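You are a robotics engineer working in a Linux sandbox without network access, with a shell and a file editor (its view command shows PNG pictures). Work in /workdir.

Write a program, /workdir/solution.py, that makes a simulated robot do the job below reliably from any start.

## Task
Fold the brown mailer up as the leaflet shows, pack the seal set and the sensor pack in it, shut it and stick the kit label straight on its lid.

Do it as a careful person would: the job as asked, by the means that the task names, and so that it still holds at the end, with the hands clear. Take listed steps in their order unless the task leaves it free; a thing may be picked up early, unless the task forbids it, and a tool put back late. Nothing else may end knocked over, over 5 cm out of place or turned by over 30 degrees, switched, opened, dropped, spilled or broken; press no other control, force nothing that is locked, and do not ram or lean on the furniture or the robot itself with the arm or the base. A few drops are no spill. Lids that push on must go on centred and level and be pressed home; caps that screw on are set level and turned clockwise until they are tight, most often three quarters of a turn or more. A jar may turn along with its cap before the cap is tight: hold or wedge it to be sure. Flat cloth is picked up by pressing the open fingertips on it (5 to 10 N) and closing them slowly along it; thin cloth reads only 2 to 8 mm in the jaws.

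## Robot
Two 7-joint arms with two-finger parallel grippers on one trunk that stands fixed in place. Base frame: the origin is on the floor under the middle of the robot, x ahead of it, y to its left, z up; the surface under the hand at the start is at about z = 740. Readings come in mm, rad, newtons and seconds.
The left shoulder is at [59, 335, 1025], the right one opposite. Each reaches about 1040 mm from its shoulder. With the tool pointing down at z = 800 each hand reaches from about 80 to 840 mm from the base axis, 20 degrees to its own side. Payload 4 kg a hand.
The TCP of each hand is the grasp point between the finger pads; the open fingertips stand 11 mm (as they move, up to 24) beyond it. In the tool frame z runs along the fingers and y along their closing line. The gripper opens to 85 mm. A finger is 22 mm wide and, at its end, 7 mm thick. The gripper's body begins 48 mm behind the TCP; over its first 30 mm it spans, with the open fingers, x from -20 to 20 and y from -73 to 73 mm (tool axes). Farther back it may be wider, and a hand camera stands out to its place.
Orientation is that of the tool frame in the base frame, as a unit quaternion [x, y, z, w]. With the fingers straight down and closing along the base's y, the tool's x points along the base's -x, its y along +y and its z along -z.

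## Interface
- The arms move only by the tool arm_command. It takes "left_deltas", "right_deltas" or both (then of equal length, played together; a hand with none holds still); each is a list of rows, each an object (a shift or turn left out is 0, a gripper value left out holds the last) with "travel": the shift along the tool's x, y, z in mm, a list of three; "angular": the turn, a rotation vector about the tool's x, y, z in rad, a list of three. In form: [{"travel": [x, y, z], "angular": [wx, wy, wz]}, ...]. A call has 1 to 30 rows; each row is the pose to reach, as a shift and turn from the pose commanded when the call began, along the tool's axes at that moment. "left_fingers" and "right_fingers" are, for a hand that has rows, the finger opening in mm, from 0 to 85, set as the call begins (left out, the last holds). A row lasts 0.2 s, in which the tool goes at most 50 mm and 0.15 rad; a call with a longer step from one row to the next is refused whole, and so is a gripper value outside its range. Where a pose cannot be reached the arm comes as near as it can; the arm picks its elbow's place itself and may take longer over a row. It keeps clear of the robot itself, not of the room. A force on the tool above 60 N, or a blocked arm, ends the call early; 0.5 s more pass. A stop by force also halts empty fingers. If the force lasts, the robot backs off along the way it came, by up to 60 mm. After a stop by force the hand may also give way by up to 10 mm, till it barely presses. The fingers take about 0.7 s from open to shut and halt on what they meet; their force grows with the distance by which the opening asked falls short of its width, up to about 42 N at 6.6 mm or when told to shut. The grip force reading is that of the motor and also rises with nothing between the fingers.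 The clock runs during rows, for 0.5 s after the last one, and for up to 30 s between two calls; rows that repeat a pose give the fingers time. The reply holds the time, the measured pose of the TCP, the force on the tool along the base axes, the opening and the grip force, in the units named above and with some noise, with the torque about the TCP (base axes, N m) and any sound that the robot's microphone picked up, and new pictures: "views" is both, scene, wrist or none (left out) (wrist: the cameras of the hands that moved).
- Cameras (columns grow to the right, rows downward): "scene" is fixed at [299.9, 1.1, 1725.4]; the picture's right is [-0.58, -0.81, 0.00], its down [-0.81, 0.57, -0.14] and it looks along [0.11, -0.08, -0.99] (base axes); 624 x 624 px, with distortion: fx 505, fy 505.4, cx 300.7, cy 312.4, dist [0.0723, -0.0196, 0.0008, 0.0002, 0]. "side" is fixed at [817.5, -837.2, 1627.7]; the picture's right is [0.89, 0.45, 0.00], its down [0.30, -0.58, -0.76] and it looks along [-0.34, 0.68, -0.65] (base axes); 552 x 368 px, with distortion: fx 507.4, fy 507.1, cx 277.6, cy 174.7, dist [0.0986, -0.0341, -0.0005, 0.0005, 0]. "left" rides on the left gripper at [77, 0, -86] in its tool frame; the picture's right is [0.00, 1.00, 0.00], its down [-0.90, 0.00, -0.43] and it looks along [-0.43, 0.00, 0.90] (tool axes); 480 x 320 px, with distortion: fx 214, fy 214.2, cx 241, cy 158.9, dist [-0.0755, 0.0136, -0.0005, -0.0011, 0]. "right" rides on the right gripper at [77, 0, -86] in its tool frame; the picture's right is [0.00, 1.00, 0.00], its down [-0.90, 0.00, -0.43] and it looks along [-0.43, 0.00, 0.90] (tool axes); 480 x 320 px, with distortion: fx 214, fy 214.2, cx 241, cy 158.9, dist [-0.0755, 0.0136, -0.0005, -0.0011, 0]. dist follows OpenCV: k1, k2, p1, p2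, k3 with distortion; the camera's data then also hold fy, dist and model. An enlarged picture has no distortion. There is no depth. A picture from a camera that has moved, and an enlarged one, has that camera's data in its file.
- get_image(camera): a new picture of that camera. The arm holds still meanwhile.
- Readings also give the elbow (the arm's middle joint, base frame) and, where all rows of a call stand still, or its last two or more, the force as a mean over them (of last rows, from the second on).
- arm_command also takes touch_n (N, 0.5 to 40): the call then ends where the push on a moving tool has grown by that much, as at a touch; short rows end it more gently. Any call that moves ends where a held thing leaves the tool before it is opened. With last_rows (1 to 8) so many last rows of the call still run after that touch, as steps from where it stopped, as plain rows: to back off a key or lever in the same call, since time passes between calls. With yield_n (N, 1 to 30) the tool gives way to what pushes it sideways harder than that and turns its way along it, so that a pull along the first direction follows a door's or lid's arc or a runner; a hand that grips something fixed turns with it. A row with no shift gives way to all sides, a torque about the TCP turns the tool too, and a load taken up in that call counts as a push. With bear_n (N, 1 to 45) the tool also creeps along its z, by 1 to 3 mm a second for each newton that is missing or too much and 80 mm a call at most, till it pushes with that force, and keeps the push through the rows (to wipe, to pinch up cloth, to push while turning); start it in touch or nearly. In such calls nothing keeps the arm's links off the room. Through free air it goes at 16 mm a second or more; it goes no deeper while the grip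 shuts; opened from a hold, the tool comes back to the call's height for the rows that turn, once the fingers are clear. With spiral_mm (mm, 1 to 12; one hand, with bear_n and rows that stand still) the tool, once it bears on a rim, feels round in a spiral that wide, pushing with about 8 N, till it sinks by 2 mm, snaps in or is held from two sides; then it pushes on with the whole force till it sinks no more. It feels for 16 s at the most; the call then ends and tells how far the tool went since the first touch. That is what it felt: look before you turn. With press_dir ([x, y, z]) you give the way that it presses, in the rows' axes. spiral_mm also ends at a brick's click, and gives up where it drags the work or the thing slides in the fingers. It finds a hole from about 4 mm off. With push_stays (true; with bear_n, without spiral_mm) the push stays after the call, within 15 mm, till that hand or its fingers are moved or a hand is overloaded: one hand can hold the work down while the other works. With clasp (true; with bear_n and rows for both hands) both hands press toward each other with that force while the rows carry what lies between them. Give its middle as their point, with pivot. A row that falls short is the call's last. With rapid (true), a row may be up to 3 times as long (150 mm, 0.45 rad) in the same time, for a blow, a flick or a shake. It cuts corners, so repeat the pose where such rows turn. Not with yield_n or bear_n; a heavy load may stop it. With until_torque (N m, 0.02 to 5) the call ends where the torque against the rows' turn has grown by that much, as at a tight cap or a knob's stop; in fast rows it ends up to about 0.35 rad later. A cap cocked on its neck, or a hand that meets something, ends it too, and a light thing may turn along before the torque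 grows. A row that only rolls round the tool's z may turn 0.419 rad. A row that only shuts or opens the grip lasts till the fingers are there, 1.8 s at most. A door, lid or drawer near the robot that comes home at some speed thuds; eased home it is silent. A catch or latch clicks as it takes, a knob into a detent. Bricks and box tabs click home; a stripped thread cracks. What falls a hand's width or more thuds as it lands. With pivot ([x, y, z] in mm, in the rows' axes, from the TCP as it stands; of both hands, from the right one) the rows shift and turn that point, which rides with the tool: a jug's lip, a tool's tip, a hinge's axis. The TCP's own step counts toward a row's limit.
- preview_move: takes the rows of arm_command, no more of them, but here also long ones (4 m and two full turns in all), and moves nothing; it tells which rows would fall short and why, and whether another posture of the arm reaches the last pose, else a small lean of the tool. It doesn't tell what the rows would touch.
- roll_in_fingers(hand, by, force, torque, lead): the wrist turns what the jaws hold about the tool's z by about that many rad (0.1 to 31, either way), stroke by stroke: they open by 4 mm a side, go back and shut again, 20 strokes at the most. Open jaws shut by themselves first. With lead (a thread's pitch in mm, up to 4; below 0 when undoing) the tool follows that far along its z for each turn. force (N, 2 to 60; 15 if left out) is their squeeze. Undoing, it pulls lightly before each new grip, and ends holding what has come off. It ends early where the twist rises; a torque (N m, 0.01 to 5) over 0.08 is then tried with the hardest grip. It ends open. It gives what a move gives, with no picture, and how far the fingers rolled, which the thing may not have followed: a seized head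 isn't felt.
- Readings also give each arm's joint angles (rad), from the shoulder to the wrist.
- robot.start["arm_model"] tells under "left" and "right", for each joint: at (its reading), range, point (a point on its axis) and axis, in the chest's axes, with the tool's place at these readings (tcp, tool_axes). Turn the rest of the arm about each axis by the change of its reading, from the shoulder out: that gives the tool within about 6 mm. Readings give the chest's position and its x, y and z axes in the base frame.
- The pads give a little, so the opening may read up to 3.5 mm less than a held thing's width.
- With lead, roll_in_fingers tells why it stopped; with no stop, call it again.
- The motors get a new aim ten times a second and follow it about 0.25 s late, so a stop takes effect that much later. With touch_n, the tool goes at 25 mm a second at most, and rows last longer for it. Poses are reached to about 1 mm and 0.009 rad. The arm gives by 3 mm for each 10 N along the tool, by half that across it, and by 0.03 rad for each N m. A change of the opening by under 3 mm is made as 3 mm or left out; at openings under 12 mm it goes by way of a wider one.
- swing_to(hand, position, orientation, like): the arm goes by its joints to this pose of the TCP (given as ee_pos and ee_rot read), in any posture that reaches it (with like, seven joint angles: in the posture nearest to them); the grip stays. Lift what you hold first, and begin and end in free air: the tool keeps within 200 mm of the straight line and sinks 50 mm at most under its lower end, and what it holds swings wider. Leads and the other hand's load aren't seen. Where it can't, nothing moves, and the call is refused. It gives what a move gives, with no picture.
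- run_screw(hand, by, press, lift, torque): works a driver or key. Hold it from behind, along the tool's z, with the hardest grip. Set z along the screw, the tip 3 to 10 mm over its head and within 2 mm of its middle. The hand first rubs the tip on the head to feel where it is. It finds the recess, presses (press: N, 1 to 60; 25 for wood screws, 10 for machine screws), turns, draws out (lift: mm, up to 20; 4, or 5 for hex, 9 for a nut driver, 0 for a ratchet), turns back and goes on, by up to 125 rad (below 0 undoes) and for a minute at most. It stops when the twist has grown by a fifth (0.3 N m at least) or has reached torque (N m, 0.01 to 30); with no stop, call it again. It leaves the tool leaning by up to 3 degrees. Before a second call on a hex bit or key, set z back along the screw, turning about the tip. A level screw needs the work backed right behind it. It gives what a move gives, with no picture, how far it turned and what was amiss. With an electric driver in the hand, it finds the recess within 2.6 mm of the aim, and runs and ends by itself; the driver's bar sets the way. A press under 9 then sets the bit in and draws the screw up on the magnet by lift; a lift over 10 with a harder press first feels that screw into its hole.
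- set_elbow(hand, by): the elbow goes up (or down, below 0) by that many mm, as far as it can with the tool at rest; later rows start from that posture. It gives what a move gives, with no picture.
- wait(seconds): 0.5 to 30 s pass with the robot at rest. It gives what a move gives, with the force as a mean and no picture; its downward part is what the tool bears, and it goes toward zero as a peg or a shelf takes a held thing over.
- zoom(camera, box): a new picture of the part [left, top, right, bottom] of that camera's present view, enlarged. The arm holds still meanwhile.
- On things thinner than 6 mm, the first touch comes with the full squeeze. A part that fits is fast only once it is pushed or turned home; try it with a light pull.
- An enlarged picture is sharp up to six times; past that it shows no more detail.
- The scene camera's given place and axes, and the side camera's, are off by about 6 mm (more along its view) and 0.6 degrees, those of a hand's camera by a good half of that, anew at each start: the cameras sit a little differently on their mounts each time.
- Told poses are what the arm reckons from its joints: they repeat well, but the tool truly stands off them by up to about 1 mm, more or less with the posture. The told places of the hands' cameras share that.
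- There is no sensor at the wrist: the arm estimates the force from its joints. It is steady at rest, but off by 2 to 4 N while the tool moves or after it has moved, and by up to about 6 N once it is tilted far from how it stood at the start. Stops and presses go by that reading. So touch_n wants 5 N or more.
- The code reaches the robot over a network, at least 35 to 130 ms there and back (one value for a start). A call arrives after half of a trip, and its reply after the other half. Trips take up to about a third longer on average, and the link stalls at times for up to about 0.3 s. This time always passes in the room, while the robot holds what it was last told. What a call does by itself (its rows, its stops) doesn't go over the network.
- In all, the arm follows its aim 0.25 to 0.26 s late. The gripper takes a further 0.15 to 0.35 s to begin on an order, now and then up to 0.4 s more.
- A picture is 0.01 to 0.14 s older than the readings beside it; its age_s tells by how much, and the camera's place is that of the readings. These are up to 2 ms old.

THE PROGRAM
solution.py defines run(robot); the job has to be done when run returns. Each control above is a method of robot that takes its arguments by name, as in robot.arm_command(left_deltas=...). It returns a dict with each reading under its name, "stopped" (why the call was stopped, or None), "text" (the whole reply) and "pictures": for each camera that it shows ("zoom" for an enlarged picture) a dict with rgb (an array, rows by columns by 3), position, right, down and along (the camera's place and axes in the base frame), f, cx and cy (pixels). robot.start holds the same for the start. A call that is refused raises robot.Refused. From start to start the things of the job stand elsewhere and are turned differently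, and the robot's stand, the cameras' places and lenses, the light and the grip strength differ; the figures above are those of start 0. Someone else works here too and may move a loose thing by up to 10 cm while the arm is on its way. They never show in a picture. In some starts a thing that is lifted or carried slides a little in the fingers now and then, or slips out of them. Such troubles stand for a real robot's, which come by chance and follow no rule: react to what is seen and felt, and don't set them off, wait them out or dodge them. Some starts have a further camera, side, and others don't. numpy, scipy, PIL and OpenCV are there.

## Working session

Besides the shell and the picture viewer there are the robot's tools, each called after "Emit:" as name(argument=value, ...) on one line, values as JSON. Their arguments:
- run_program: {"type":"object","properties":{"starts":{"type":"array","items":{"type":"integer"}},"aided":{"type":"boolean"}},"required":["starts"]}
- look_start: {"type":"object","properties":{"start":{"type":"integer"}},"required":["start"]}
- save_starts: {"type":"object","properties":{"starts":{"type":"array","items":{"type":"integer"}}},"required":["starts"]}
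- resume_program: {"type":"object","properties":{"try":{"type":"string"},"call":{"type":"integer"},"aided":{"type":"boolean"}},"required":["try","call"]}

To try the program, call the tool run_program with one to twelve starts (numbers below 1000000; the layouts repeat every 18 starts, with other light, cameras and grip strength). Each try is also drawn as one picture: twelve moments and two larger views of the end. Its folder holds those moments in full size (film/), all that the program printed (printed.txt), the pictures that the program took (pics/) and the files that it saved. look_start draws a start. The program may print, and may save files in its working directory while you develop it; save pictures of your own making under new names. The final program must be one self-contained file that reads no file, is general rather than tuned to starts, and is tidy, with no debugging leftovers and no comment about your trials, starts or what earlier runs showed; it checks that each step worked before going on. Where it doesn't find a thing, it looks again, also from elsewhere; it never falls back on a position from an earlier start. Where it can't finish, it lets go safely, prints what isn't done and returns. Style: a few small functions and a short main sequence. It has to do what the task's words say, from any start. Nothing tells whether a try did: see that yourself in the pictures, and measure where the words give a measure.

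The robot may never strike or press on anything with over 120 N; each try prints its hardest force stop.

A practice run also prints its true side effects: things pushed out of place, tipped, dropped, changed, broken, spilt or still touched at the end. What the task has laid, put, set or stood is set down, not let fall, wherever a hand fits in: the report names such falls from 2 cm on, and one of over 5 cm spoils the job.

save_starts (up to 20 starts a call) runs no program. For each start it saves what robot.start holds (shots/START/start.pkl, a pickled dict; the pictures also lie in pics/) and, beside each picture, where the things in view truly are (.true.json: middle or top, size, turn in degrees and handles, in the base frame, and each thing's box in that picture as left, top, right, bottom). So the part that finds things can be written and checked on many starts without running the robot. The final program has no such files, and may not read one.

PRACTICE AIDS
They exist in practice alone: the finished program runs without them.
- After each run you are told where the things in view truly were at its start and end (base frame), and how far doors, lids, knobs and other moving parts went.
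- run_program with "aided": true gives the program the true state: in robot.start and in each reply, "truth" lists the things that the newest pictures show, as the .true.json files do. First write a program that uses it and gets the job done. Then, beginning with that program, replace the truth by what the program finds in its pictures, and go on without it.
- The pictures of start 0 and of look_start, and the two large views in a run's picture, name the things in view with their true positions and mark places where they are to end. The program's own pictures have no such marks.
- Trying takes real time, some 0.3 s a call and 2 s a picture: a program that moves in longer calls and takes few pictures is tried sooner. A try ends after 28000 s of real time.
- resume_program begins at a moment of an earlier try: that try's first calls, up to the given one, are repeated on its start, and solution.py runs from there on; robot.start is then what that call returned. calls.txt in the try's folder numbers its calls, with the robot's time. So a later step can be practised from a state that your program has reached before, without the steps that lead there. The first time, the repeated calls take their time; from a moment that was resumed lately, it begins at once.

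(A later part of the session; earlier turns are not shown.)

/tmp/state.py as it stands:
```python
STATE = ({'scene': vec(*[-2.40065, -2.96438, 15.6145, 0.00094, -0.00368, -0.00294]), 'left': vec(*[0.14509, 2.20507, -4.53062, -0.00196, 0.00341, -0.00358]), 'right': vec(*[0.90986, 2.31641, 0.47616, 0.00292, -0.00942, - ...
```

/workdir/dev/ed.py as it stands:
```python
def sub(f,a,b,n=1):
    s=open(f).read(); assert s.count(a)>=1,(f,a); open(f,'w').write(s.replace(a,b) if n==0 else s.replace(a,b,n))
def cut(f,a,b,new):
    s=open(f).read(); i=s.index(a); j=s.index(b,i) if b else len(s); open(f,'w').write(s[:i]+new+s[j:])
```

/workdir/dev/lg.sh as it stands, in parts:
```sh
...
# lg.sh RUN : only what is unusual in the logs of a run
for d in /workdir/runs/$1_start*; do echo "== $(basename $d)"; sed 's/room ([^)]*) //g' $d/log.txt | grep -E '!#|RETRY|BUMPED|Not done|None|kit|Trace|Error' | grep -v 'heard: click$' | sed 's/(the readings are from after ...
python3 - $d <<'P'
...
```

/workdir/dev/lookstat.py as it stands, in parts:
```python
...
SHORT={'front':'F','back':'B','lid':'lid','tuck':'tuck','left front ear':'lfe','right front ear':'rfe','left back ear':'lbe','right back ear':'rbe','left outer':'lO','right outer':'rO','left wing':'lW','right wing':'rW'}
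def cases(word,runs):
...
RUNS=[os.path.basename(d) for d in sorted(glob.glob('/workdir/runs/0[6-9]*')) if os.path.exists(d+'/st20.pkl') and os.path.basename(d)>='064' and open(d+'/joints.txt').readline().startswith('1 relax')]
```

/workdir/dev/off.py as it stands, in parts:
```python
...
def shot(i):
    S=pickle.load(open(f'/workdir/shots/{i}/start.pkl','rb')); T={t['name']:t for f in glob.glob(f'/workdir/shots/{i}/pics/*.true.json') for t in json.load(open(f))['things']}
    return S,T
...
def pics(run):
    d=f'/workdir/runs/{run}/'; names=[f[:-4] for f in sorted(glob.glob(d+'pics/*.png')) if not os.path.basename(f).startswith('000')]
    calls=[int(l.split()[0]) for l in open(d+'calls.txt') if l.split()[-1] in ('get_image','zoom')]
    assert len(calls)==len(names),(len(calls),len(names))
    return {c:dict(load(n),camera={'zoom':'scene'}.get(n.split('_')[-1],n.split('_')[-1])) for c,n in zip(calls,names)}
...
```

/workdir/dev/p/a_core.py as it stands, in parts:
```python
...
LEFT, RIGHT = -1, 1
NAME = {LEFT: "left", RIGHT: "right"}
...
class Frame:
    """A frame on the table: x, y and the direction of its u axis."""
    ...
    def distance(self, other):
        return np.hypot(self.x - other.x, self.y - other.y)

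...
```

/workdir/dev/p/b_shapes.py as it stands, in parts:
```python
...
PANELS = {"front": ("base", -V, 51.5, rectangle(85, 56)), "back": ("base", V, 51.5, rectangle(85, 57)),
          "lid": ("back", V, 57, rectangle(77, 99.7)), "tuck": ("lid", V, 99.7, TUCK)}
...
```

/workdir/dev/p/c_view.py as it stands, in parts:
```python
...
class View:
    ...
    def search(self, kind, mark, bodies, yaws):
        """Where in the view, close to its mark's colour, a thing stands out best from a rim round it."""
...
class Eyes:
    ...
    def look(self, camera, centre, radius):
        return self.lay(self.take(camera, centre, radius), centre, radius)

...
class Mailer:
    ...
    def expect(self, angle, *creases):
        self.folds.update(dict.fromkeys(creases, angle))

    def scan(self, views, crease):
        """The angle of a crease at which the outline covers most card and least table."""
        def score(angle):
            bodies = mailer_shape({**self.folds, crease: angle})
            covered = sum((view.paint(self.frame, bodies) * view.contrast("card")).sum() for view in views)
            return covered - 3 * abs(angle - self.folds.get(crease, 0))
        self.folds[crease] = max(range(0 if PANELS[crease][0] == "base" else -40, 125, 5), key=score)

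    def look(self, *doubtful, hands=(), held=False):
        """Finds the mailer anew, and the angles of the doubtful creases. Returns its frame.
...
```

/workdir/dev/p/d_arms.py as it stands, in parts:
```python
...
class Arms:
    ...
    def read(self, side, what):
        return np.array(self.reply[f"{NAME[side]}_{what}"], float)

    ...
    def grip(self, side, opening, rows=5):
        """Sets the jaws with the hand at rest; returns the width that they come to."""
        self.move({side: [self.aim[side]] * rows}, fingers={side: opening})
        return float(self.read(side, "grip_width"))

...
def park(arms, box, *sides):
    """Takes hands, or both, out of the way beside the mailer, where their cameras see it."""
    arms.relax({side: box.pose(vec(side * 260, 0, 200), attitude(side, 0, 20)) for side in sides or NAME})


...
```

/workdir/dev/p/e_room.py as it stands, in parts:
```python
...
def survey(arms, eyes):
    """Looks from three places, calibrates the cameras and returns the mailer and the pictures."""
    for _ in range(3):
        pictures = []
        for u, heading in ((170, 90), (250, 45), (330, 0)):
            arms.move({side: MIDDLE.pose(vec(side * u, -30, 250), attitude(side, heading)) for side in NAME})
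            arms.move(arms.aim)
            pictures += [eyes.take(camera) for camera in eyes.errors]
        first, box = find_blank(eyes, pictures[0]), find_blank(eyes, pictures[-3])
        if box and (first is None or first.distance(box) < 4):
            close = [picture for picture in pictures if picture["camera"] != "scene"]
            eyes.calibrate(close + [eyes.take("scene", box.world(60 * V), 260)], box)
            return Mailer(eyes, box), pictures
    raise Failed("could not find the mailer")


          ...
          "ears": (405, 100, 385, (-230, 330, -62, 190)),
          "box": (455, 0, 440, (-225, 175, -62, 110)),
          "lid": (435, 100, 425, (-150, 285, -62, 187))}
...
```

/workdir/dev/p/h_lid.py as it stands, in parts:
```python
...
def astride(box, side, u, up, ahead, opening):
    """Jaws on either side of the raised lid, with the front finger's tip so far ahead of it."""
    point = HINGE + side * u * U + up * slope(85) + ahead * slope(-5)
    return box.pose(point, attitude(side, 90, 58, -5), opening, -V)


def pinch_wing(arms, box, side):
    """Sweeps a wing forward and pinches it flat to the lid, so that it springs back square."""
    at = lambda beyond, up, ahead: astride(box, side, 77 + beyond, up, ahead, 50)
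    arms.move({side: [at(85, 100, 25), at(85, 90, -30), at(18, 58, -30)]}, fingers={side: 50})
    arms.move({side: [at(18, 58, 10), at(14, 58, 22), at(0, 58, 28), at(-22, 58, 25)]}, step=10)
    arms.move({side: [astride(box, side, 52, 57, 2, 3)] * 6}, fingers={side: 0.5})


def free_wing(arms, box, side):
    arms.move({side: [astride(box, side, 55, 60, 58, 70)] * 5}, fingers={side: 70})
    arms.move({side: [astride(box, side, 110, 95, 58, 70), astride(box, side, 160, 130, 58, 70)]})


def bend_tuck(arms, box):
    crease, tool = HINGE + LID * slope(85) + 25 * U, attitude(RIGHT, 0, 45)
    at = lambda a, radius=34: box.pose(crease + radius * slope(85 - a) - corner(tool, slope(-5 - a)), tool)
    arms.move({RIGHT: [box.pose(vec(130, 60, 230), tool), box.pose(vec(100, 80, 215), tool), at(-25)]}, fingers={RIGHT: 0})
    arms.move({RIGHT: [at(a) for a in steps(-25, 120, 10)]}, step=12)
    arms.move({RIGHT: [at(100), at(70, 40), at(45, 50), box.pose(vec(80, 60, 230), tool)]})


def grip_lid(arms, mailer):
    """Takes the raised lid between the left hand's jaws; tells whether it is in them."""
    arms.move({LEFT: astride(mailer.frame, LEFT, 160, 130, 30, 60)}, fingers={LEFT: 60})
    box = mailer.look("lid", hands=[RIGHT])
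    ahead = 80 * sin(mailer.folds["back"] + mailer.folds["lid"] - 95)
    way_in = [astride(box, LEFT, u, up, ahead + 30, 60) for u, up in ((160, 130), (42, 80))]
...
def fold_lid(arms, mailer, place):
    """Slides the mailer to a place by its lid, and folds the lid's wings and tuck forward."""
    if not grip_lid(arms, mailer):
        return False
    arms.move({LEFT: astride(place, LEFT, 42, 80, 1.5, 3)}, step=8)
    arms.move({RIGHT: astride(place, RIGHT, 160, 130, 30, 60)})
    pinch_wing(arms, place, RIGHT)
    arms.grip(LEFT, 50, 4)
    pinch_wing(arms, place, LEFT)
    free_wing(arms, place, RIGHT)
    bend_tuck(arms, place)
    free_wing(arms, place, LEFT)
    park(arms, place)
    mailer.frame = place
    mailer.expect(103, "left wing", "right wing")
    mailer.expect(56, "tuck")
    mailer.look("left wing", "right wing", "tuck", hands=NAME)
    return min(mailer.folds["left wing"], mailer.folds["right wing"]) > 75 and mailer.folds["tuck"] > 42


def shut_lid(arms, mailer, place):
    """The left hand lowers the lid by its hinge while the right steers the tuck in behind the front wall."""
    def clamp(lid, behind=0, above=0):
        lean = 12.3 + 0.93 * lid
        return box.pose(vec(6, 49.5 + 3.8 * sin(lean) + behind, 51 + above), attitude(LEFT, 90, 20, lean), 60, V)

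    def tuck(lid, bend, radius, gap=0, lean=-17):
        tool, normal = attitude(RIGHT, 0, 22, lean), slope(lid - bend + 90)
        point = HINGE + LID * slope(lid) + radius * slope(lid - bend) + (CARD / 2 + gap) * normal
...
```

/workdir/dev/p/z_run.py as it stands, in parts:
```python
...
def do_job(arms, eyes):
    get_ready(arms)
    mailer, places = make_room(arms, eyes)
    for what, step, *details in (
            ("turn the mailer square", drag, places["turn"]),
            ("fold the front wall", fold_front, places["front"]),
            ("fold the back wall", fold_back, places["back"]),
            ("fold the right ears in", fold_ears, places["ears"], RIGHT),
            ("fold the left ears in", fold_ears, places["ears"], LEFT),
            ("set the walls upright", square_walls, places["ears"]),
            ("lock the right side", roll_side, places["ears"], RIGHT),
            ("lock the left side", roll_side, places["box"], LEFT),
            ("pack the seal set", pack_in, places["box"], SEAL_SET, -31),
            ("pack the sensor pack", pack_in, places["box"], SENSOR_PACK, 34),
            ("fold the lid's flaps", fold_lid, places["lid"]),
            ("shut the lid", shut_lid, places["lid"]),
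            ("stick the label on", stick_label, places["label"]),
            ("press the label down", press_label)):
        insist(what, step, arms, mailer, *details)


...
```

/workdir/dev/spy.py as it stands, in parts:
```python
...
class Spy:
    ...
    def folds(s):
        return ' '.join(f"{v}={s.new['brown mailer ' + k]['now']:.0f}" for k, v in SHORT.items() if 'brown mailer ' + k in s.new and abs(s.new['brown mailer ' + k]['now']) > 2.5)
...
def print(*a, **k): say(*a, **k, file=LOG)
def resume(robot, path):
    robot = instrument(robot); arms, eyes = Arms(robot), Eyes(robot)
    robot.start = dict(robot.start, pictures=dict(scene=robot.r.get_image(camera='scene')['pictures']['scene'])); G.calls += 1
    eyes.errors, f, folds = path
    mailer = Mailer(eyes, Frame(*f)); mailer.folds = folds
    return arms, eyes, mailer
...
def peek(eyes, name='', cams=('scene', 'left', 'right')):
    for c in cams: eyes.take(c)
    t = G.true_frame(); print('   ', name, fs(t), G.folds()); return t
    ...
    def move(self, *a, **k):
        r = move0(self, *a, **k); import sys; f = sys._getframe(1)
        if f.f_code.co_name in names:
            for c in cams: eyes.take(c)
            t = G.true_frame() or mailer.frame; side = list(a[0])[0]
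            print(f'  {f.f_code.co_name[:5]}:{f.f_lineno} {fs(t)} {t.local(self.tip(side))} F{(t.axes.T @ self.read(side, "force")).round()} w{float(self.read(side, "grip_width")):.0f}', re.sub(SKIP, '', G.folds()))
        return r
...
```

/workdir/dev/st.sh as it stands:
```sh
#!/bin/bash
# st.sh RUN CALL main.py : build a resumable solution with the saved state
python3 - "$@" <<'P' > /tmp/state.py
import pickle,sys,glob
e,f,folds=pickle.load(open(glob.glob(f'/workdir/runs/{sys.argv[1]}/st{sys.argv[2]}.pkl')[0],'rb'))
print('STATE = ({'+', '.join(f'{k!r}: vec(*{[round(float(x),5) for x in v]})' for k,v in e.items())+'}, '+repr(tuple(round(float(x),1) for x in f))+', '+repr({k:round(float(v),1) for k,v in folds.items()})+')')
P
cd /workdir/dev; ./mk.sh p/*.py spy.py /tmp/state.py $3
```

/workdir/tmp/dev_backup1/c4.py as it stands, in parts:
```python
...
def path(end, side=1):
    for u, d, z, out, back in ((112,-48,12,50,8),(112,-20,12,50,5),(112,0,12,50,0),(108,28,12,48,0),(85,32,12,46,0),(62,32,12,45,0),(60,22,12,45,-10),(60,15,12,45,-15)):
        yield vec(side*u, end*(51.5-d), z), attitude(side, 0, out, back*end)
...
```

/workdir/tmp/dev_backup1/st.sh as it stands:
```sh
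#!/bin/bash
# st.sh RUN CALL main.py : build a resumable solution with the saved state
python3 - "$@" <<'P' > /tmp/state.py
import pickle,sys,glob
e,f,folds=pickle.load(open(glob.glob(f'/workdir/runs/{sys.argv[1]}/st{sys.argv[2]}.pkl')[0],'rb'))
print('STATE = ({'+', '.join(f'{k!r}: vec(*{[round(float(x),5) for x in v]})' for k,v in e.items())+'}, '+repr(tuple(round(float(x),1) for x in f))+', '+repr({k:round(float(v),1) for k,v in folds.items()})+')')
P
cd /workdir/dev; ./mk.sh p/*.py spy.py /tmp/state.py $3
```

View /workdir/tmp/a.png

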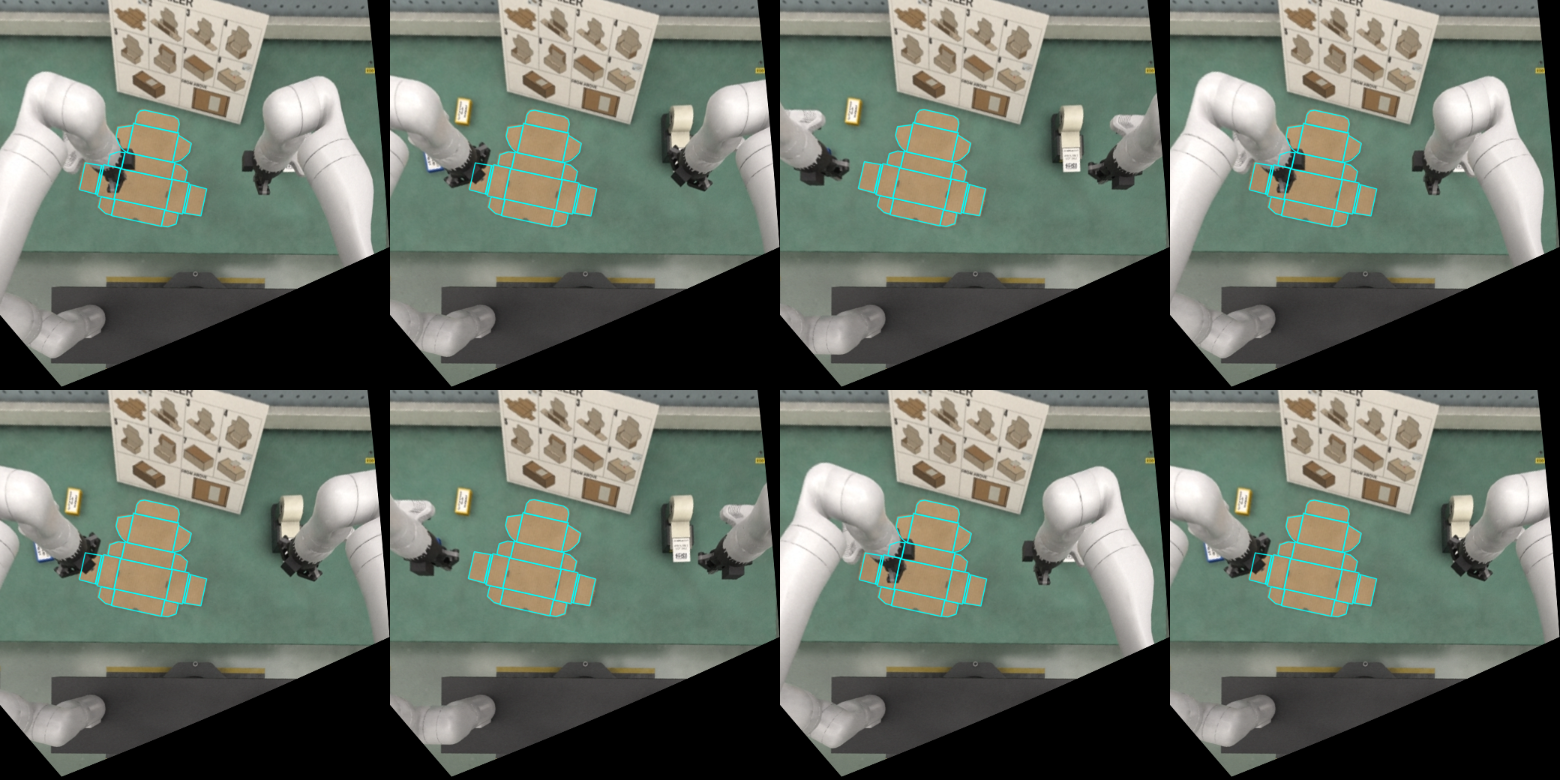

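```bash
cd /workdir/runs; grep -E "#3[45]" 073_start31/log.txt | cut -c1-220;  sed -n '/^35[0-9] /p;/^36[0-9] /p' 073_start31/joints.txt | sed -E 's/( -?[0-9]\.[0-9]{2}){7}//g' | cut -c1-110; echo; sed -n '/^39[0-9] /p' 073_start31/joints.txt | sed -E 's/( -?[0-9]\.[0-9]{2}){7}//g' | cut -c1-110; cat ../dev/lookstat.py; grep -h press_tab 07[23]*/joints.txt | awk -F'|' '$2 ~ /r \[4[01].\. +[0-9]+\. +78/ {print $2}' | cut -c1-70 | head -20
```

```text
 #351 t648 grip_lid:1044 (457,1,-90) err[-1.   0.7  0. ] lid~-3 | B=89 lfe=89 lbe=89 lO=90 lT=81 lI=98
352 grip_lid:1047 l [511.  59. 889.] F[-1. -5. -2.] w60 | r [ 458. -268.  963.] F[0. 0. 2.] w30 |
353 grip_lid:1048 l [511.  64. 892.] F[-2. -4. -2.] w3 | r [ 458. -268.  963.] F[0. 0. 2.] w30 |
354 fold_lid:1060 l [478. 162. 892.] F[-0. -4. -3.] w3 | r [ 458. -268.  963.] F[0. 0. 2.] w30 |
355 fold_lid:1061 l [478. 162. 892.] F[-1. -4. -3.] w3 | r [475. -76. 939.] F[4. 1. 2.] w30 |
356 pinch_wing:1023 l [478. 162. 892.] F[-1. -4. -3.] w3 | r [535. -12. 871.] F[3. 3. 2.] w50 |
357 pinch_wing:1024 l [480. 166. 892.] F[-1.  1. -2.] w3 | r [480.  24. 866.] F[ 3. -2.  0.] w56 |
358 pinch_wing:1025 l [480. 165. 891.] F[-1.  1. -3.] w3 | r [481.  25. 870.] F[ 3. -1.  3.] w6 |
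359 fold_lid:1063 l [478. 162. 891.] F[-2. -3. -3.] w50 | r [480.  27. 870.] F[4. 2. 3.] w6 |
360 pinch_wing:1023 l [535. 213. 872.] F[-0. -4. -2.] w50 | r [480.  27. 870.] F[4. 3. 4.] w6 |
361 pinch_wing:1024 l [481. 177. 866.] F[-0.  2. -7.] w57 | r [482.  23. 870.] F[ 3. -5.  8.] w6 |
362 pinch_wing:1025 l [480. 176. 867.] F[-1.  1. -3.] w41 | r [482.  24. 871.] F[ 4. -4.  8.] w6 |
363 free_wing:1029 l [480. 173. 868.] F[-0. -5. -3.] w22 | r [457.  31. 865.] F[3. 2. 1.] w70 |
364 free_wing:1029 l [480. 174. 868.] F[ 1. -3. -2.] w0 | r [457.  30. 864.] F[3. 1. 1.] w70 |
365 free_wing:1030 l [480. 172. 868.] F[ 0. -5. -4.] w0 | r [452. -74. 934.] F[4. 3. 1.] w70 |
366 bend_tuck:1036 l [480. 173. 868.] F[ 0. -4. -4.] w0 | r [501.  53. 941.] F[3. 1. 0.] w0 |
367 bend_tuck:1037 l [480. 173. 868.] F[ 0. -4. -4.] w0 | r [439.  63. 900.] F[2. 3. 2.] w0 |
368 bend_tuck:1038 l [480. 173. 868.] F[ 0. -4. -3.] w0 | r [494.   3. 987.] F[ 3.  2. -1.] w0 |
369 free_wing:1029 l [458. 169. 865.] F[ 0. -4. -4.] w70 | r [494.   3. 987.] F[ 3.  2. -1.] w0 |

390 fold_lid:1063 l [480. 163. 892.] F[-2. -5. -3.] w50 | r [480.  26. 869.] F[4. 3. 1.] w7 |
391 pinch_wing:1023 l [535. 213. 872.] F[-0. -4. -3.] w50 | r [480.  27. 869.] F[5. 3. 1.] w7 |
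392 pinch_wing:1024 l [480. 172. 868.] F[-0. -1. -4.] w50 | r [480.  26. 869.] F[5. 1. 1.] w7 |
393 pinch_wing:1025 l [480. 173. 869.] F[ 2. -2. -2.] w7 | r [480.  26. 869.] F[4. 3. 1.] w7 |
394 free_wing:1029 l [479. 172. 869.] F[-1. -4. -2.] w7 | r [457.  30. 865.] F[5. 3. 1.] w70 |
395 free_wing:1030 l [480. 172. 869.] F[-0. -4. -2.] w7 | r [451. -74. 935.] F[4. 4. 1.] w70 |
396 bend_tuck:1036 l [480. 172. 869.] F[-0. -5. -2.] w7 | r [501.  53. 942.] F[3. 1. 2.] w0 |
397 bend_tuck:1037 l [479. 172. 869.] F[-2. -2. -2.] w7 | r [438.  63. 904.] F[2. 3. 7.] w0 |
398 bend_tuck:1038 l [480. 173. 869.] F[ 0. -2. -2.] w7 | r [495.   4. 986.] F[2. 2. 2.] w0 |
399 free_wing:1029 l [458. 169. 865.] F[-0. -4. -2.] w70 | r [495.   3. 986.] F[2. 2. 1.] w0 |
"""Replays the looks with doubtful creases from the logs."""
exec(open('/workdir/dev/off.py').read())
SHORT={'front':'F','back':'B','lid':'lid','tuck':'tuck','left front ear':'lfe','right front ear':'rfe','left back ear':'lbe','right back ear':'rbe','left outer':'lO','right outer':'rO','left wing':'lW','right wing':'rW'}
def cases(word,runs):
    for r in runs:
        L=[l for l in open(f'/workdir/runs/{r}/log.txt') if word in l and '~' in l]
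        if not L: continue
        P=pics(r); S=sorted(int(os.path.basename(f)[2:-4]) for f in glob.glob(f'/workdir/runs/{r}/st*.pkl'))
        for l in L:
            c=int(re.search(r'#(\d+)',l)[1]); D=[d.strip() for d in re.findall(r'([a-z ]+)~',l.split(']')[-1].split('|')[0])]
            T={k:float(v) for k,v in re.findall(r'(\w+)=(-?\d+)',l)}
            e,f,folds=eyes_of(r,max(k for k in S if k<c)); ps={}
            k=c
            while k in P: ps.setdefault(P[k]['camera'],P[k]); k-=1
            e.take=lambda cam,*a,ps=ps: ps[cam]
            m=Mailer(e,f); m.folds=folds
            yield r,c,m,D,T,[s for s in NAME if NAME[s] in ps]
RUNS=[os.path.basename(d) for d in sorted(glob.glob('/workdir/runs/0[6-9]*')) if os.path.exists(d+'/st20.pkl') and os.path.basename(d)>='064' and open(d+'/joints.txt').readline().startswith('1 relax')]
 r [412.  18. 783.] 0.96 0.81 -0.28 2.08 1.70 0.82 -2.70 F[-4.  3.  3.
 r [412.  16. 780.] 0.95 0.81 -0.27 2.09 1.70 0.82 -2.70 F[-4.  1.  1.
 r [414.  18. 780.] 0.95 0.83 -0.28 2.08 1.71 0.84 -2.72 F[-2.  0.  1.
 r [412.  40. 782.] 1.63 0.90 0.66 2.04 1.15 0.17 -2.37 F[-1.  5.  3.]
 r [412.  39. 781.] 1.63 0.90 0.67 2.04 1.15 0.16 -2.37 F[1. 4. 2.] w1
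 r [412.  40. 780.] 1.55 0.87 0.54 2.03 1.33 0.26 -2.52 F[-0.  3.  1.]
 r [412.  17. 782.] 1.10 0.79 -0.08 2.09 1.68 0.68 -2.72 F[1. 4. 2.] w
 r [413.  18. 781.] 1.09 0.79 -0.08 2.09 1.68 0.69 -2.72 F[ 2.  1. -0.
 r [410.  18. 782.] 1.54 0.85 0.54 2.10 1.53 0.26 -2.72 F[-2.  4.  4.]
 r [411.  16. 780.] 1.54 0.85 0.55 2.10 1.57 0.24 -2.76 F[-2.  2.  2.]
 r [412.  18. 781.] 1.49 0.83 0.47 2.10 1.58 0.31 -2.76 F[ 0. -2.  2.]
 r [402.  19. 783.] 1.30 0.78 0.17 2.11 1.65 0.51 -2.77 F[0. 4. 4.] w2
 r [402.  16. 781.] 1.30 0.79 0.17 2.12 1.66 0.52 -2.78 F[-0.  3.  1.]
 r [404.  18. 780.] 1.29 0.79 0.16 2.11 1.65 0.53 -2.77 F[1. 2. 1.] w2
 r [412.  18. 782.] 1.60 0.87 0.64 2.10 1.54 0.17 -2.74 F[-6.  1.  4.]
 r [413.  16. 781.] 1.59 0.88 0.64 2.10 1.53 0.17 -2.72 F[-5. -3.  1.]
 r [413.  16. 780.] 1.59 0.88 0.63 2.11 1.60 0.18 -2.80 F[-8. -4. 14.]
 r [413.  19. 781.] 1.48 0.83 0.45 2.09 1.58 0.33 -2.75 F[-5. -2.  0.]
 r [413.  36. 782.] 1.64 0.90 0.69 2.06 1.21 0.14 -2.43 F[-0.  4.  4.]
 r [413.  33. 781.] 1.64 0.90 0.68 2.06 1.21 0.14 -2.42 F[ 0.  2. -0.]
```

```bash
cd /workdir/runs; for d in 06[4-9]* 07*; do [ -f $d/joints.txt ] && python3 - $d <<'P'
import sys,re
d=sys.argv[1]; L=[l for l in open(d+'/joints.txt') if ' pinch_wing' in l]
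if len(L)>=6:
    g=lambda l,k:(re.findall(r'F\[([^\]]*)\] w(-?\d+)',l)[k])
    out=[]
    for i in range(0,len(L)-5,6):
        f=lambda a,b,k:[round(float(x)-float(y)) for x,y in zip(g(L[a],k)[0].split(),g(L[b],k)[0].split())]
        out.append(f"R w{g(L[i+1],1)[1]}>{g(L[i+2],1)[1]} dF{f(i+1,i,1)}  L w{g(L[i+4],0)[1]}>{g(L[i+5],0)[1]} dF{f(i+4,i+3,0)}")
    G=[re.search(r'lid~(-?\d+).*?\|(.*)',l) for l in open(d+'/log.txt') if 'grip_lid' in l and 'lid~' in l]
    print(d,*out,[(x[1],re.findall(r'(?:B|lid)=-?\d+',x[2])) for x in G])
P
done
```

```text
064_start18 R w52>7 dF[-1, -2, -1]  L w53>7 dF[-1, 3, 0] []
064_start19 R w53>7 dF[-1, -4, 0]  L w53>7 dF[-1, 5, -1] []
064_start20 R w52>6 dF[0, -4, -3]  L w54>35 dF[1, 3, -2] R w50>9 dF[1, 0, -1]  L w51>6 dF[-1, 1, 2] []
066_start22 R w52>7 dF[-1, -3, -1]  L w53>7 dF[-1, 2, 0] []
066_start23 R w51>7 dF[-1, -3, 0]  L w52>7 dF[1, 2, 1] []
066_start24 R w52>7 dF[-2, -4, -1]  L w52>7 dF[-1, 3, 1] []
066_start25 R w52>6 dF[1, -3, 0]  L w53>7 dF[0, 4, 0] []
066_start35 R w50>0 dF[-1, -1, 0]  L w50>0 dF[0, 0, -1] R w50>0 dF[0, 0, 0]  L w50>0 dF[1, 0, -1] R w50>0 dF[1, 1, -1]  L w50>0 dF[1, 0, 1] R w51>0 dF[0, 0, 0]  L w50>0 dF[-1, 0, -2] R w50>0 dF[-1, 1, 0]  L w50>0 dF[1, 0, 0] []
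070_start19 R w52>7 dF[-2, -1, 0]  L w53>7 dF[-1, 2, 1] [('-3', ['B=89', 'lid=-3'])]
070_start27 R w51>7 dF[-1, -2, -1]  L w54>7 dF[-2, 4, 0] [('-4', ['B=89', 'lid=-3'])]
070_start35 R w51>7 dF[0, -1, 0]  L w54>7 dF[-1, 2, 0] [('-16', ['B=89', 'lid=-3'])]
072_start21 R w52>7 dF[1, -3, 1]  L w53>7 dF[0, 4, 1] [('-3', ['B=89'])]
072_start26 R w52>6 dF[-1, -3, -1]  L w52>7 dF[-2, 3, 1] [('-3', ['B=89', 'lid=-3'])]
072_start27 R w52>7 dF[1, -1, -2]  L w56>27 dF[-1, 6, 0] [('-4', ['B=89', 'lid=-3'])]
072_start28 R w50>7 dF[-2, -2, -1]  L w53>7 dF[1, 2, 0] [('-12', ['B=89', 'lid=-3'])]
072_start29 R w52>7 dF[2, -3, -1]  L w52>7 dF[-1, 2, 2] R w50>8 dF[-2, -2, 1]  L w50>6 dF[1, 2, 1] [('-3', ['B=89']), ('3', ['B=90', 'lid=3'])]
073_start30 R w51>7 dF[-1, -2, -1]  L w53>7 dF[2, -1, -1] [('-2', ['B=89', 'lid=-3'])]
073_start31 R w56>6 dF[0, -5, -2]  L w57>41 dF[0, 6, -5] R w51>7 dF[1, 0, 0]  L w50>7 dF[0, 3, -1] [('-3', ['B=89']), ('1', ['lid=3'])]
073_start32 R w52>7 dF[-1, -4, 2]  L w50>7 dF[-1, 2, 0] [('-3', ['B=89', 'lid=-3'])]
073_start33 R w52>7 dF[-1, -4, 1]  L w52>7 dF[0, 3, 0] [('-3', ['B=89', 'lid=-3'])]
073_start34 R w52>7 dF[0, -2, 0]  L w52>7 dF[-1, 1, 0] [('-4', ['B=89', 'lid=-3'])]
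```

```bash
cd /workdir/dev; grep -l "leant" ../runs/*/log.txt ../runs/*/printed.txt 2>/dev/null; grep -h "leant" ../runs/0[5-7]*/log.txt | cut -c1-140 | sort | uniq -c | head; sed -n 1,40p geom.py | cut -c1-170; python3 - <<'P'
exec(open('off.py').read())
P=pics('073_start31'); print([ (c,P[c]['camera']) for c in P if 185<c<250])
P
```

```text
../runs/058_start0/log.txt
../runs/064_start19/log.txt
../runs/064_start20/log.txt
../runs/073_start31/log.txt
      1    !#108 fold_front:732 the right forearm leant on something, up to 37 N | stopped in row 15 (right hand): the arm was blocked (forearm on t
      1    !#109 let_go:509 the right forearm leant on something, up to 13 N
      1    !#110 let_go:509 the right forearm leant on something, up to 13 N
      1    !#220 press_tab:912 the right forearm leant on something, up to 5 N
      1    !#221 press_tab:912 the right forearm leant on something, up to 5 N
      1    !#73 fold_front:732 the right forearm leant on something, up to 6 N
      1 room (382,100,-90) room (405,100,-90) room (375,100,-90) room (405,100,-90) room (455,0,-90) room (435,100,-90) room (540,398,-90) room (540
"""Offline clearance model."""
import numpy as np, sys
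sys.path.insert(0, '/workdir/dev')
from core import *
def hand_boxes(w):
    tip = finger_reach(w); h = w / 2; B = []
    def box(name, lo, hi): B.append((name, (np.array(lo, float) + hi) / 2, np.eye(3), (np.array(hi, float) - lo) / 2))
    def link(name, a, b, hx, t):
        a, b = np.array(a, float), np.array(b, float); d = unit(b - a)
        B.append((name, vec(0, *(a + b) / 2), np.array([[1,0,0],[0,d[1],d[0]],[0,-d[0],d[1]]]), vec(hx, t, np.linalg.norm(b - a) / 2 + t * 0.7)))
    q = 0.8 * (1 - w / 85)
    for s in (-1, 1):
        o = lambda a, b: sorted((s * a, s * b))
        y = o(h, h + 7); box('pad', (-11, y[0], tip - 37.5), (11, y[1], tip))
        y = o(h + 7, h + 13); box('finger', (-7.5, y[0], tip - 42), (7.5, y[1], tip - 6.5))
        j = (s * (h + 7.5), tip - 44.5); k = (s * (h + 25.5), tip - 51)
        e = (s * (30.6 + 31.5 * np.cos(q) + 4.1 * np.sin(q)), -83.5 + 31.5 * np.sin(q) - 4.1 * np.cos(q))
        link('follower', j, k, 13.5, 6); link('inner', j, (s * 13.2, -77.5), 19.5, 6); link('coupler', k, e, 13.5, 6); link('driver', e, (s * 30.6, -83.5), 8, 7)
    box('palm', (-18, -20, -75), (18, 20, -49)); box('palm2', (-20, -42, -105), (20, 42, -70))
    for a in (0, 45):
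        B.append(('base', vec(0, 0, -190), turn(UP, a), vec(33, 33, 86)))
    box('wrist', (-46, -46, -355), (46, 46, -265))
    box('backbox', (-57, -14, -120), (-31, 14, -82)); box('vision', (30, -46, -168), (80, 46, -143))
    B.append(('camera', vec(79, 0, -101), turn((0,1,0), -25), vec(13, 13, 13))); B.append(('bracket', vec(50, 0, -117), turn((0,1,0), -25), vec(20, 5, 4)))
    return B
def placed(pose, w):
    p, R = pose
    return [(n, p + R @ c, R @ A, h) for n, c, A, h in hand_boxes(w)]
def box_points(b, d=5):
    n, c, A, h = b; g = [np.linspace(-x, x, max(2, int(2 * x / d) + 1)) for x in h]
    P = np.stack(np.meshgrid(*g, indexing='ij'), -1).reshape(-1, 3); P = P[(np.abs(np.abs(P) - h) < 1e-6).any(1)]
    return c + P @ A.T
def sdf(b, P):
    n, c, A, h = b; q = np.abs((P - c) @ A) - h
def hands_gap(a, b):
    best = (1e9, '', '')
    for x in a:
        near = [y for y in b if np.linalg.norm(x[1] - y[1]) - np.linalg.norm(x[3]) - np.linalg.norm(y[3]) < best[0]]
        if near:
[(186, 'left'), (187, 'right'), (188, 'scene'), (190, 'scene'), (194, 'scene'), (210, 'scene'), (211, 'right'), (247, 'scene'), (248, 'left'), (249, 'right')]
```

```bash
cd /workdir/dev; grep -h "leant" ../runs/058_start0/log.txt ../runs/064_start19/log.txt ../runs/064_start20/log.txt | sed 's/room ([^)]*) //g' | cut -c1-260; python3 - <<'P'
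exec(open('off.py').read())
S=shot(13)[0]; M=S['arm_model']; print({k:(v if k!='joints' else '...') for k,v in M['right'].items()} if isinstance(M['right'],dict) else M['right'])
def fk(side,q):
    m=M[side]; J=m['joints']; R=np.eye(3); t=np.zeros(3); pts=[]
    for j,a in zip(J,q):
        p=np.array(j['point'],float); pts.append(R@p+t); Rj=Rotation.from_rotvec(np.array(j['axis'],float)*(a-j['at'])).as_matrix()
        t=t+R@(p-Rj@p); R=R@Rj
    return np.array(pts+[R@np.array(m['tcp'],float)+t])+(0,0,1025)
print(fk('right',[1.65,0.92,0.71,2.06,1.21,0.12,-2.44]).round()); print(fk('right',[0.95,.81,-.28,2.08,1.7,.82,-2.7]).round()); print(fk('left',[-0.01,0.57,-0.30,2.33,-0.84,0.24,-1.01]).round())
P
```

```text
   !#63 fold_front:731 the right forearm leant on something, up to 13 N
   !#108 fold_front:732 the right forearm leant on something, up to 37 N | stopped in row 15 (right hand): the arm was blocked (forearm on the robot's body)
   !#109 let_go:509 the right forearm leant on something, up to 13 N
   !#110 let_go:509 the right forearm leant on something, up to 13 N
   !#73 fold_front:732 the right forearm leant on something, up to 6 N
{'at': [0.15394, 0.63163, -0.57107, 1.24267, 0.33423, 1.35839, 2.43613], 'range': [[-3.05433, 3.05433], [-2.19911, 2.19911], [-3.05433, 3.05433], [0.03491, 2.53073], [-3.05433, 3.05433], [-2.04204, 2.04204], [-3.05433, 3.05433]], 'point': [[60.0, -330.0, -128.4], [60.8, -335.3, 0.0], [184.6, -322.6, 169.8], [303.7, -298.6, 341.6], [455.4, -161.8, 299.8], [534.2, -94.5, 277.6], [534.3, -94.6, 110.1]], 'axis': [[0.0, 0.0, 1.0], [-0.1533, 0.9882, 0.0], [-0.5835, -0.0905, -0.8071], [-0.5601, 0.7645, 0.3191], [-0.7448, -0.6333, 0.2101], [-0.6481, 0.7616, -0.0017], [-0.0016, 0.0009, 1.0]], 'slides': [False, False, False, False, False, False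, False], 'tcp': [534.6, -94.7, -31.9], 'tool_axes': [[-1.0, 0.0004, -0.0016], [0.0004, 1.0, -0.0009], [0.0016, -0.0009, -1.0]]}Traceback (most recent call last):
  File "<stdin>", line 9, in <module>
  File "<stdin>", line 4, in fk
KeyError: 'joints'
```

```bash
cd /workdir/dev; cat > fk.py <<'P'
_M=shot(13)[0]['arm_model']
def fk(side,q):
    m=_M[side]; R=np.eye(3); t=np.zeros(3); pts=[]
    for p,ax,at,a in zip(m['point'],m['axis'],m['at'],q):
        p=np.array(p,float); pts.append(R@p+t); Rj=Rotation.from_rotvec(np.array(ax,float)*(a-at)).as_matrix()
        t=t+R@(p-Rj@p); R=R@Rj
    return np.array(pts+[R@np.array(m['tcp'],float)+t])+(0,0,1025)
P
python3 - <<'P'
exec(open('off.py').read()); exec(open('fk.py').read())
for q in ([1.65,0.92,0.71,2.06,1.21,0.12,-2.44],[0.95,.81,-.28,2.08,1.7,.82,-2.7]): print(fk('right',q)[[3,4,5,7]].round().tolist())
print(fk('left',[-0.01,0.57,-0.30,2.33,-0.84,0.24,-1.01])[[3,4,5,7]].round().tolist())
for d,c in (('064_start19',None),('064_start20',None),('058_start0',None)):
    L=open(f'../runs/{d}/log.txt').read(); c=int(re.search(r'!#(\d+) \S+ the right forearm',L)[1])
    if os.path.exists(f'../runs/{d}/joints.txt'):
        l=[l for l in open(f'../runs/{d}/joints.txt') if l.startswith(f'{c} ')][0]; q=[float(x) for x in re.findall(r'\] ((?:-?\d\.\d\d ){7})',l)[1].split()]; print(d,fk('right',q)[[3,4,5,7]].round().tolist())
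# the least x of elbow and wrist, by function
import collections
best=collections.defaultdict(list)
for d in sorted(glob.glob('../runs/07[023]*')):
    for l in open(d+'/joints.txt'):
        for side,s in zip(('left','right'),re.findall(r'\] ((?:-?\d\.\d\d ){7})',l)):
            p=fk(side,[float(x) for x in s.split()]); seg=np.linspace(p[3],p[5],9)
            # distance of the forearm from the chest's front top edge (x 130, z 900)
            k=np.argmin(np.hypot(seg[:,0]-100,seg[:,2]-900)); best[side,l.split()[1].split(':')[0]].append((round(np.hypot(seg[k,0]-100,seg[k,2]-900)),seg[k].round().tolist(),p[3].round().tolist()))
for k,v in sorted(best.items(),key=lambda kv:min(kv[1]))[:10]: print(k,min(v))
P
```

```text
[[40.0, 7.0, 1276.0], [154.0, 25.0, 1103.0], [215.0, 33.0, 1016.0], [414.0, 33.0, 780.0]]
[[241.0, -86.0, 1316.0], [222.0, -16.0, 1121.0], [215.0, 18.0, 1021.0], [414.0, 20.0, 784.0]]
[[285.0, 338.0, 1380.0], [329.0, 288.0, 1182.0], [351.0, 265.0, 1082.0], [356.0, 158.0, 791.0]]
064_start19 [[-31.0, -88.0, 1357.0], [66.0, -38.0, 1180.0], [118.0, -14.0, 1091.0], [246.0, 43.0, 814.0]]
064_start20 [[27.0, -52.0, 1339.0], [94.0, -27.0, 1143.0], [131.0, -15.0, 1045.0], [260.0, 38.0, 768.0]]
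058_start0 [[35.0, -45.0, 1333.0], [113.0, -16.0, 1142.0], [156.0, -2.0, 1046.0], [287.0, 47.0, 770.0]]
('right', 'take_label') (88, [182.0, -717.0, 931.0], [83.0, -733.0, 1144.0])
('right', 'press_tab') (151, [205.0, 13.0, 1009.0], [150.0, -38.0, 1314.0])
('right', 'lock_side') (164, [203.0, 17.0, 1028.0], [143.0, -51.0, 1329.0])
('left', 'press_tab') (191, [259.0, 88.0, 1006.0], [153.0, 20.0, 1294.0])
('right', 'fold_front') (197, [214.0, -28.0, 1060.0], [108.0, -71.0, 1353.0])
('left', 'lock_side') (205, [261.0, 84.0, 1027.0], [140.0, 33.0, 1312.0])
('right', 'lift_edge') (209, [213.0, 54.0, 1076.0], [96.0, -59.0, 1345.0])
('right', 'stick_label') (234, [327.0, -386.0, 956.0], [343.0, -592.0, 1193.0])
('left', 'pack_in') (239, [273.0, -51.0, 1066.0], [68.0, -27.0, 1248.0])
('right', 'lay_label') (239, [334.0, -270.0, 952.0], [424.0, -403.0, 1222.0])
```

View /workdir/start0/pics/000_side.png

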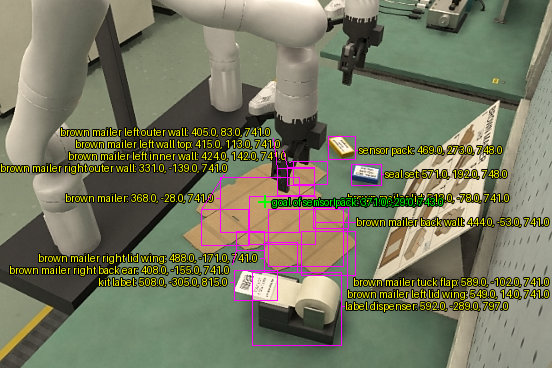

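```bash
cd /workdir/dev; python3 - <<'P'
exec(open('ed.py').read())
sub('p/e_room.py','first.distance(box) < 4','first.distance(box) < 15')
sub('p/e_room.py','''          "box": (455''','''          "side": (440, 100, 425, (-230, 330, -62, 110)),
          "box": (455''')
sub('p/z_run.py','roll_side, places["ears"], RIGHT','roll_side, places["side"], RIGHT')
sub('p/c_view.py','range(0 if PANELS[crease][0] == "base" else -40, 125, 5)','range(-40 if crease == "lid" else 0, 125, 5)')
cut('p/h_lid.py','def pinch_wing','def bend_tuck','''def free_wing(arms, box, side):
    arms.move({side: [astride(box, side, 55, 60, 58, 70)] * 5}, fingers={side: 70})
    arms.move({side: [astride(box, side, 110, 95, 58, 70), astride(box, side, 160, 130, 58, 70)]})


def pinch_wing(arms, box, side):
    """Sweeps a wing forward and pinches it flat to the lid, so that it springs back square."""
    at = lambda beyond, up, ahead: astride(box, side, 77 + beyond, up, ahead, 50)
    for _ in range(3):
        arms.move({side: [at(85, 100, 25), at(85, 90, -30), at(18, 58, -30)]}, fingers={side: 50})
        arms.move({side: [at(18, 58, 10), at(14, 58, 20), at(0, 58, 22), at(-19, 58, 18)]}, step=10)
        arms.move({side: [astride(box, side, 52, 57, 2, 3)] * 6}, fingers={side: 0.5})
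        if arms.read(side, "grip_width") < 15:
            break
        free_wing(arms, box, side)


''')
P
cat > /tmp/w.py <<'P'
exec(open('/workdir/dev/lookstat.py').read())
from multiprocessing import Pool
cv2.setNumThreads(1)
def job(r):
    out=[]
    for word in ('fold_lid','fold_ears'):
      for _,c,m,D,T,hands in cases(word,[r]):
        f0,folds0=m.frame,dict(m.folds); line=f'{r} {c} '
        if word=='fold_lid':
            f0=Frame(435,100); folds0.update({'left wing':103,'right wing':103,'tuck':56}); D=['left wing','right wing','tuck']; pre=((),('lid',))
        else:
            D=[d for d in D if 'ear' in d]; folds0.update(dict.fromkeys(D,87)); pre=(('front','back','lid'),)
        for p in pre:
            m.frame,m.folds=f0,dict(folds0); m.look(*p,*D,hands=hands); line+=str([round(m.folds[d]) for d in D])
        out.append(line+' true '+str([T.get(SHORT[d]) for d in D]))
    return out
with Pool(8) as p:
    for o in p.map(job,[r for r in RUNS if r>='070'],1): print(*o,sep=' | ')
P
python3 /tmp/w.py | sed -E 's/\| 0[0-9]{2}_start[0-9]+/|/g; s/\.0//g'
```

```text
070_start19 370 [105, 106, 56][105, 106, 56] true [104, 103, 56] | 152 [69, 89] true [76, 88] | 173 [71, 86] true [75, 87]
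070_start21 163 [62, 89] true [73, 86] | 180 [64, 89] true [71, 89] | 201 [67, 88] true [76, 88]
070_start26 144 [71, 87] true [74, 87] | 161 [69, 89] true [70, 90] | 178 [69, 94] true [70, 92] | 195 [69, 96] true [70, 94] | 212 [70, 95] true [70, 95]
070_start27 385 [107, 104, 57][107, 104, 57] true [104, 103, 55] | 174 [65, 91] true [72, 84] | 195 [75, 89] true [79, 87]

070_start35 386 [108, 58, 62][107, 58, 62] true [104, 103, 55] | 152 [68, 91] true [76, 85] | 173 [73, 85] true [78, 85]
072_start21 440 [99, 115, 54][105, 105, 54] true [104, 103, 55] | 181 [66, 89] true [73, 86] | 202 [70, 89] true [77, 90]
072_start26 376 [86, 108, 59][86, 102, 59] true [104, 103, 56] | 155 [70, 85] true [74, 85] | 176 [76, 87] true [77, 86]
072_start27 404 [106, 100, 58][106, 100, 58] true [104, 103, 56] | 169 [66, 90] true [75, 84] | 190 [76, 89] true [80, 88]
072_start28 406 [120, 105, 60][105, 105, 60] true [104, 103, 57] | 170 [71, 86] true [74, 86] | 191 [73, 88] true [77, 86]
072_start29 382 [105, 105, 56][106, 105, 57] true [104, 103, 56] | 410 [106, 105, 59][106, 105, 59] true [104, 103, 58] | 155 [59, 83] true [72, 86] | 176 [73, 90] true [77, 91]
073_start30 386 [106, 104, 59][110, 104, 59] true [104, 103, 56] | 162 [69, 90] true [72, 86] | 183 [72, 90] true [77, 88]
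073_start31 379 [59, 115, 0][64, 110, 38] true [60, 103, None] | 406 [107, 104, 60][107, 104, 60] true [104, 103, 56] | 145 [69, 87] true [74, 87] | 166 [73, 89] true [77, 88]
073_start32 362 [104, 105, 57][107, 38, 61] true [104, 103, 55] | 145 [70, 91] true [74, 86] | 166 [71, 89] true [77, 87]
073_start33 368 [115, 105, 58][107, 105, 58] true [104, 103, 56] | 152 [68, 83] true [73, 86] | 173 [73, 90] true [76, 86]
```

```bash
cd /workdir/dev; python3 - <<'P'
exec(open('ed.py').read())
sub('p/h_lid.py','''    """Sweeps a wing forward and pinches it flat to the lid, so that it springs back square."""''','''    """Sweeps a wing forward and pinches it flat to the lid, so that it springs back square.
    Tells whether the jaws hold both."""''')
sub('p/h_lid.py','''        if arms.read(side, "grip_width") < 15:
            break
        free_wing(arms, box, side)
''','''        if 4.5 < arms.read(side, "grip_width") < 15:
            return True
        free_wing(arms, box, side)
    return False
''')
cut('p/h_lid.py','    pinch_wing(arms, place, RIGHT)','def shut_lid','''    right = pinch_wing(arms, place, RIGHT)
    arms.grip(LEFT, 50, 4)
    both = right and pinch_wing(arms, place, LEFT)
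    free_wing(arms, place, RIGHT)
    if both:
        bend_tuck(arms, place)
        mailer.expect(103, "left wing", "right wing")
        mailer.expect(56, "tuck")
    free_wing(arms, place, LEFT)
    park(arms, place)
    mailer.frame = place
    mailer.look("tuck", hands=NAME)
    return both and mailer.folds["tuck"] > 42


''')
P
cat > t2.py <<'P'
def run(robot):
    arms, eyes, mailer = resume(robot, STATE)
    print(fold_lid(arms, mailer, Frame(435, 100))); peek(eyes)
    say(open('log.txt').read()); say(*[re.sub(r'( -?\d\.\d\d){7}', '', l) for l in open('joints.txt') if 'pinch' in l], sep='')
P
ls ../runs/073_start31/st3[345]*; ./st.sh 073_start31 351 t2.py
```

```text
../runs/073_start31/st337.pkl
../runs/073_start31/st344.pkl
../runs/073_start31/st351.pkl
```

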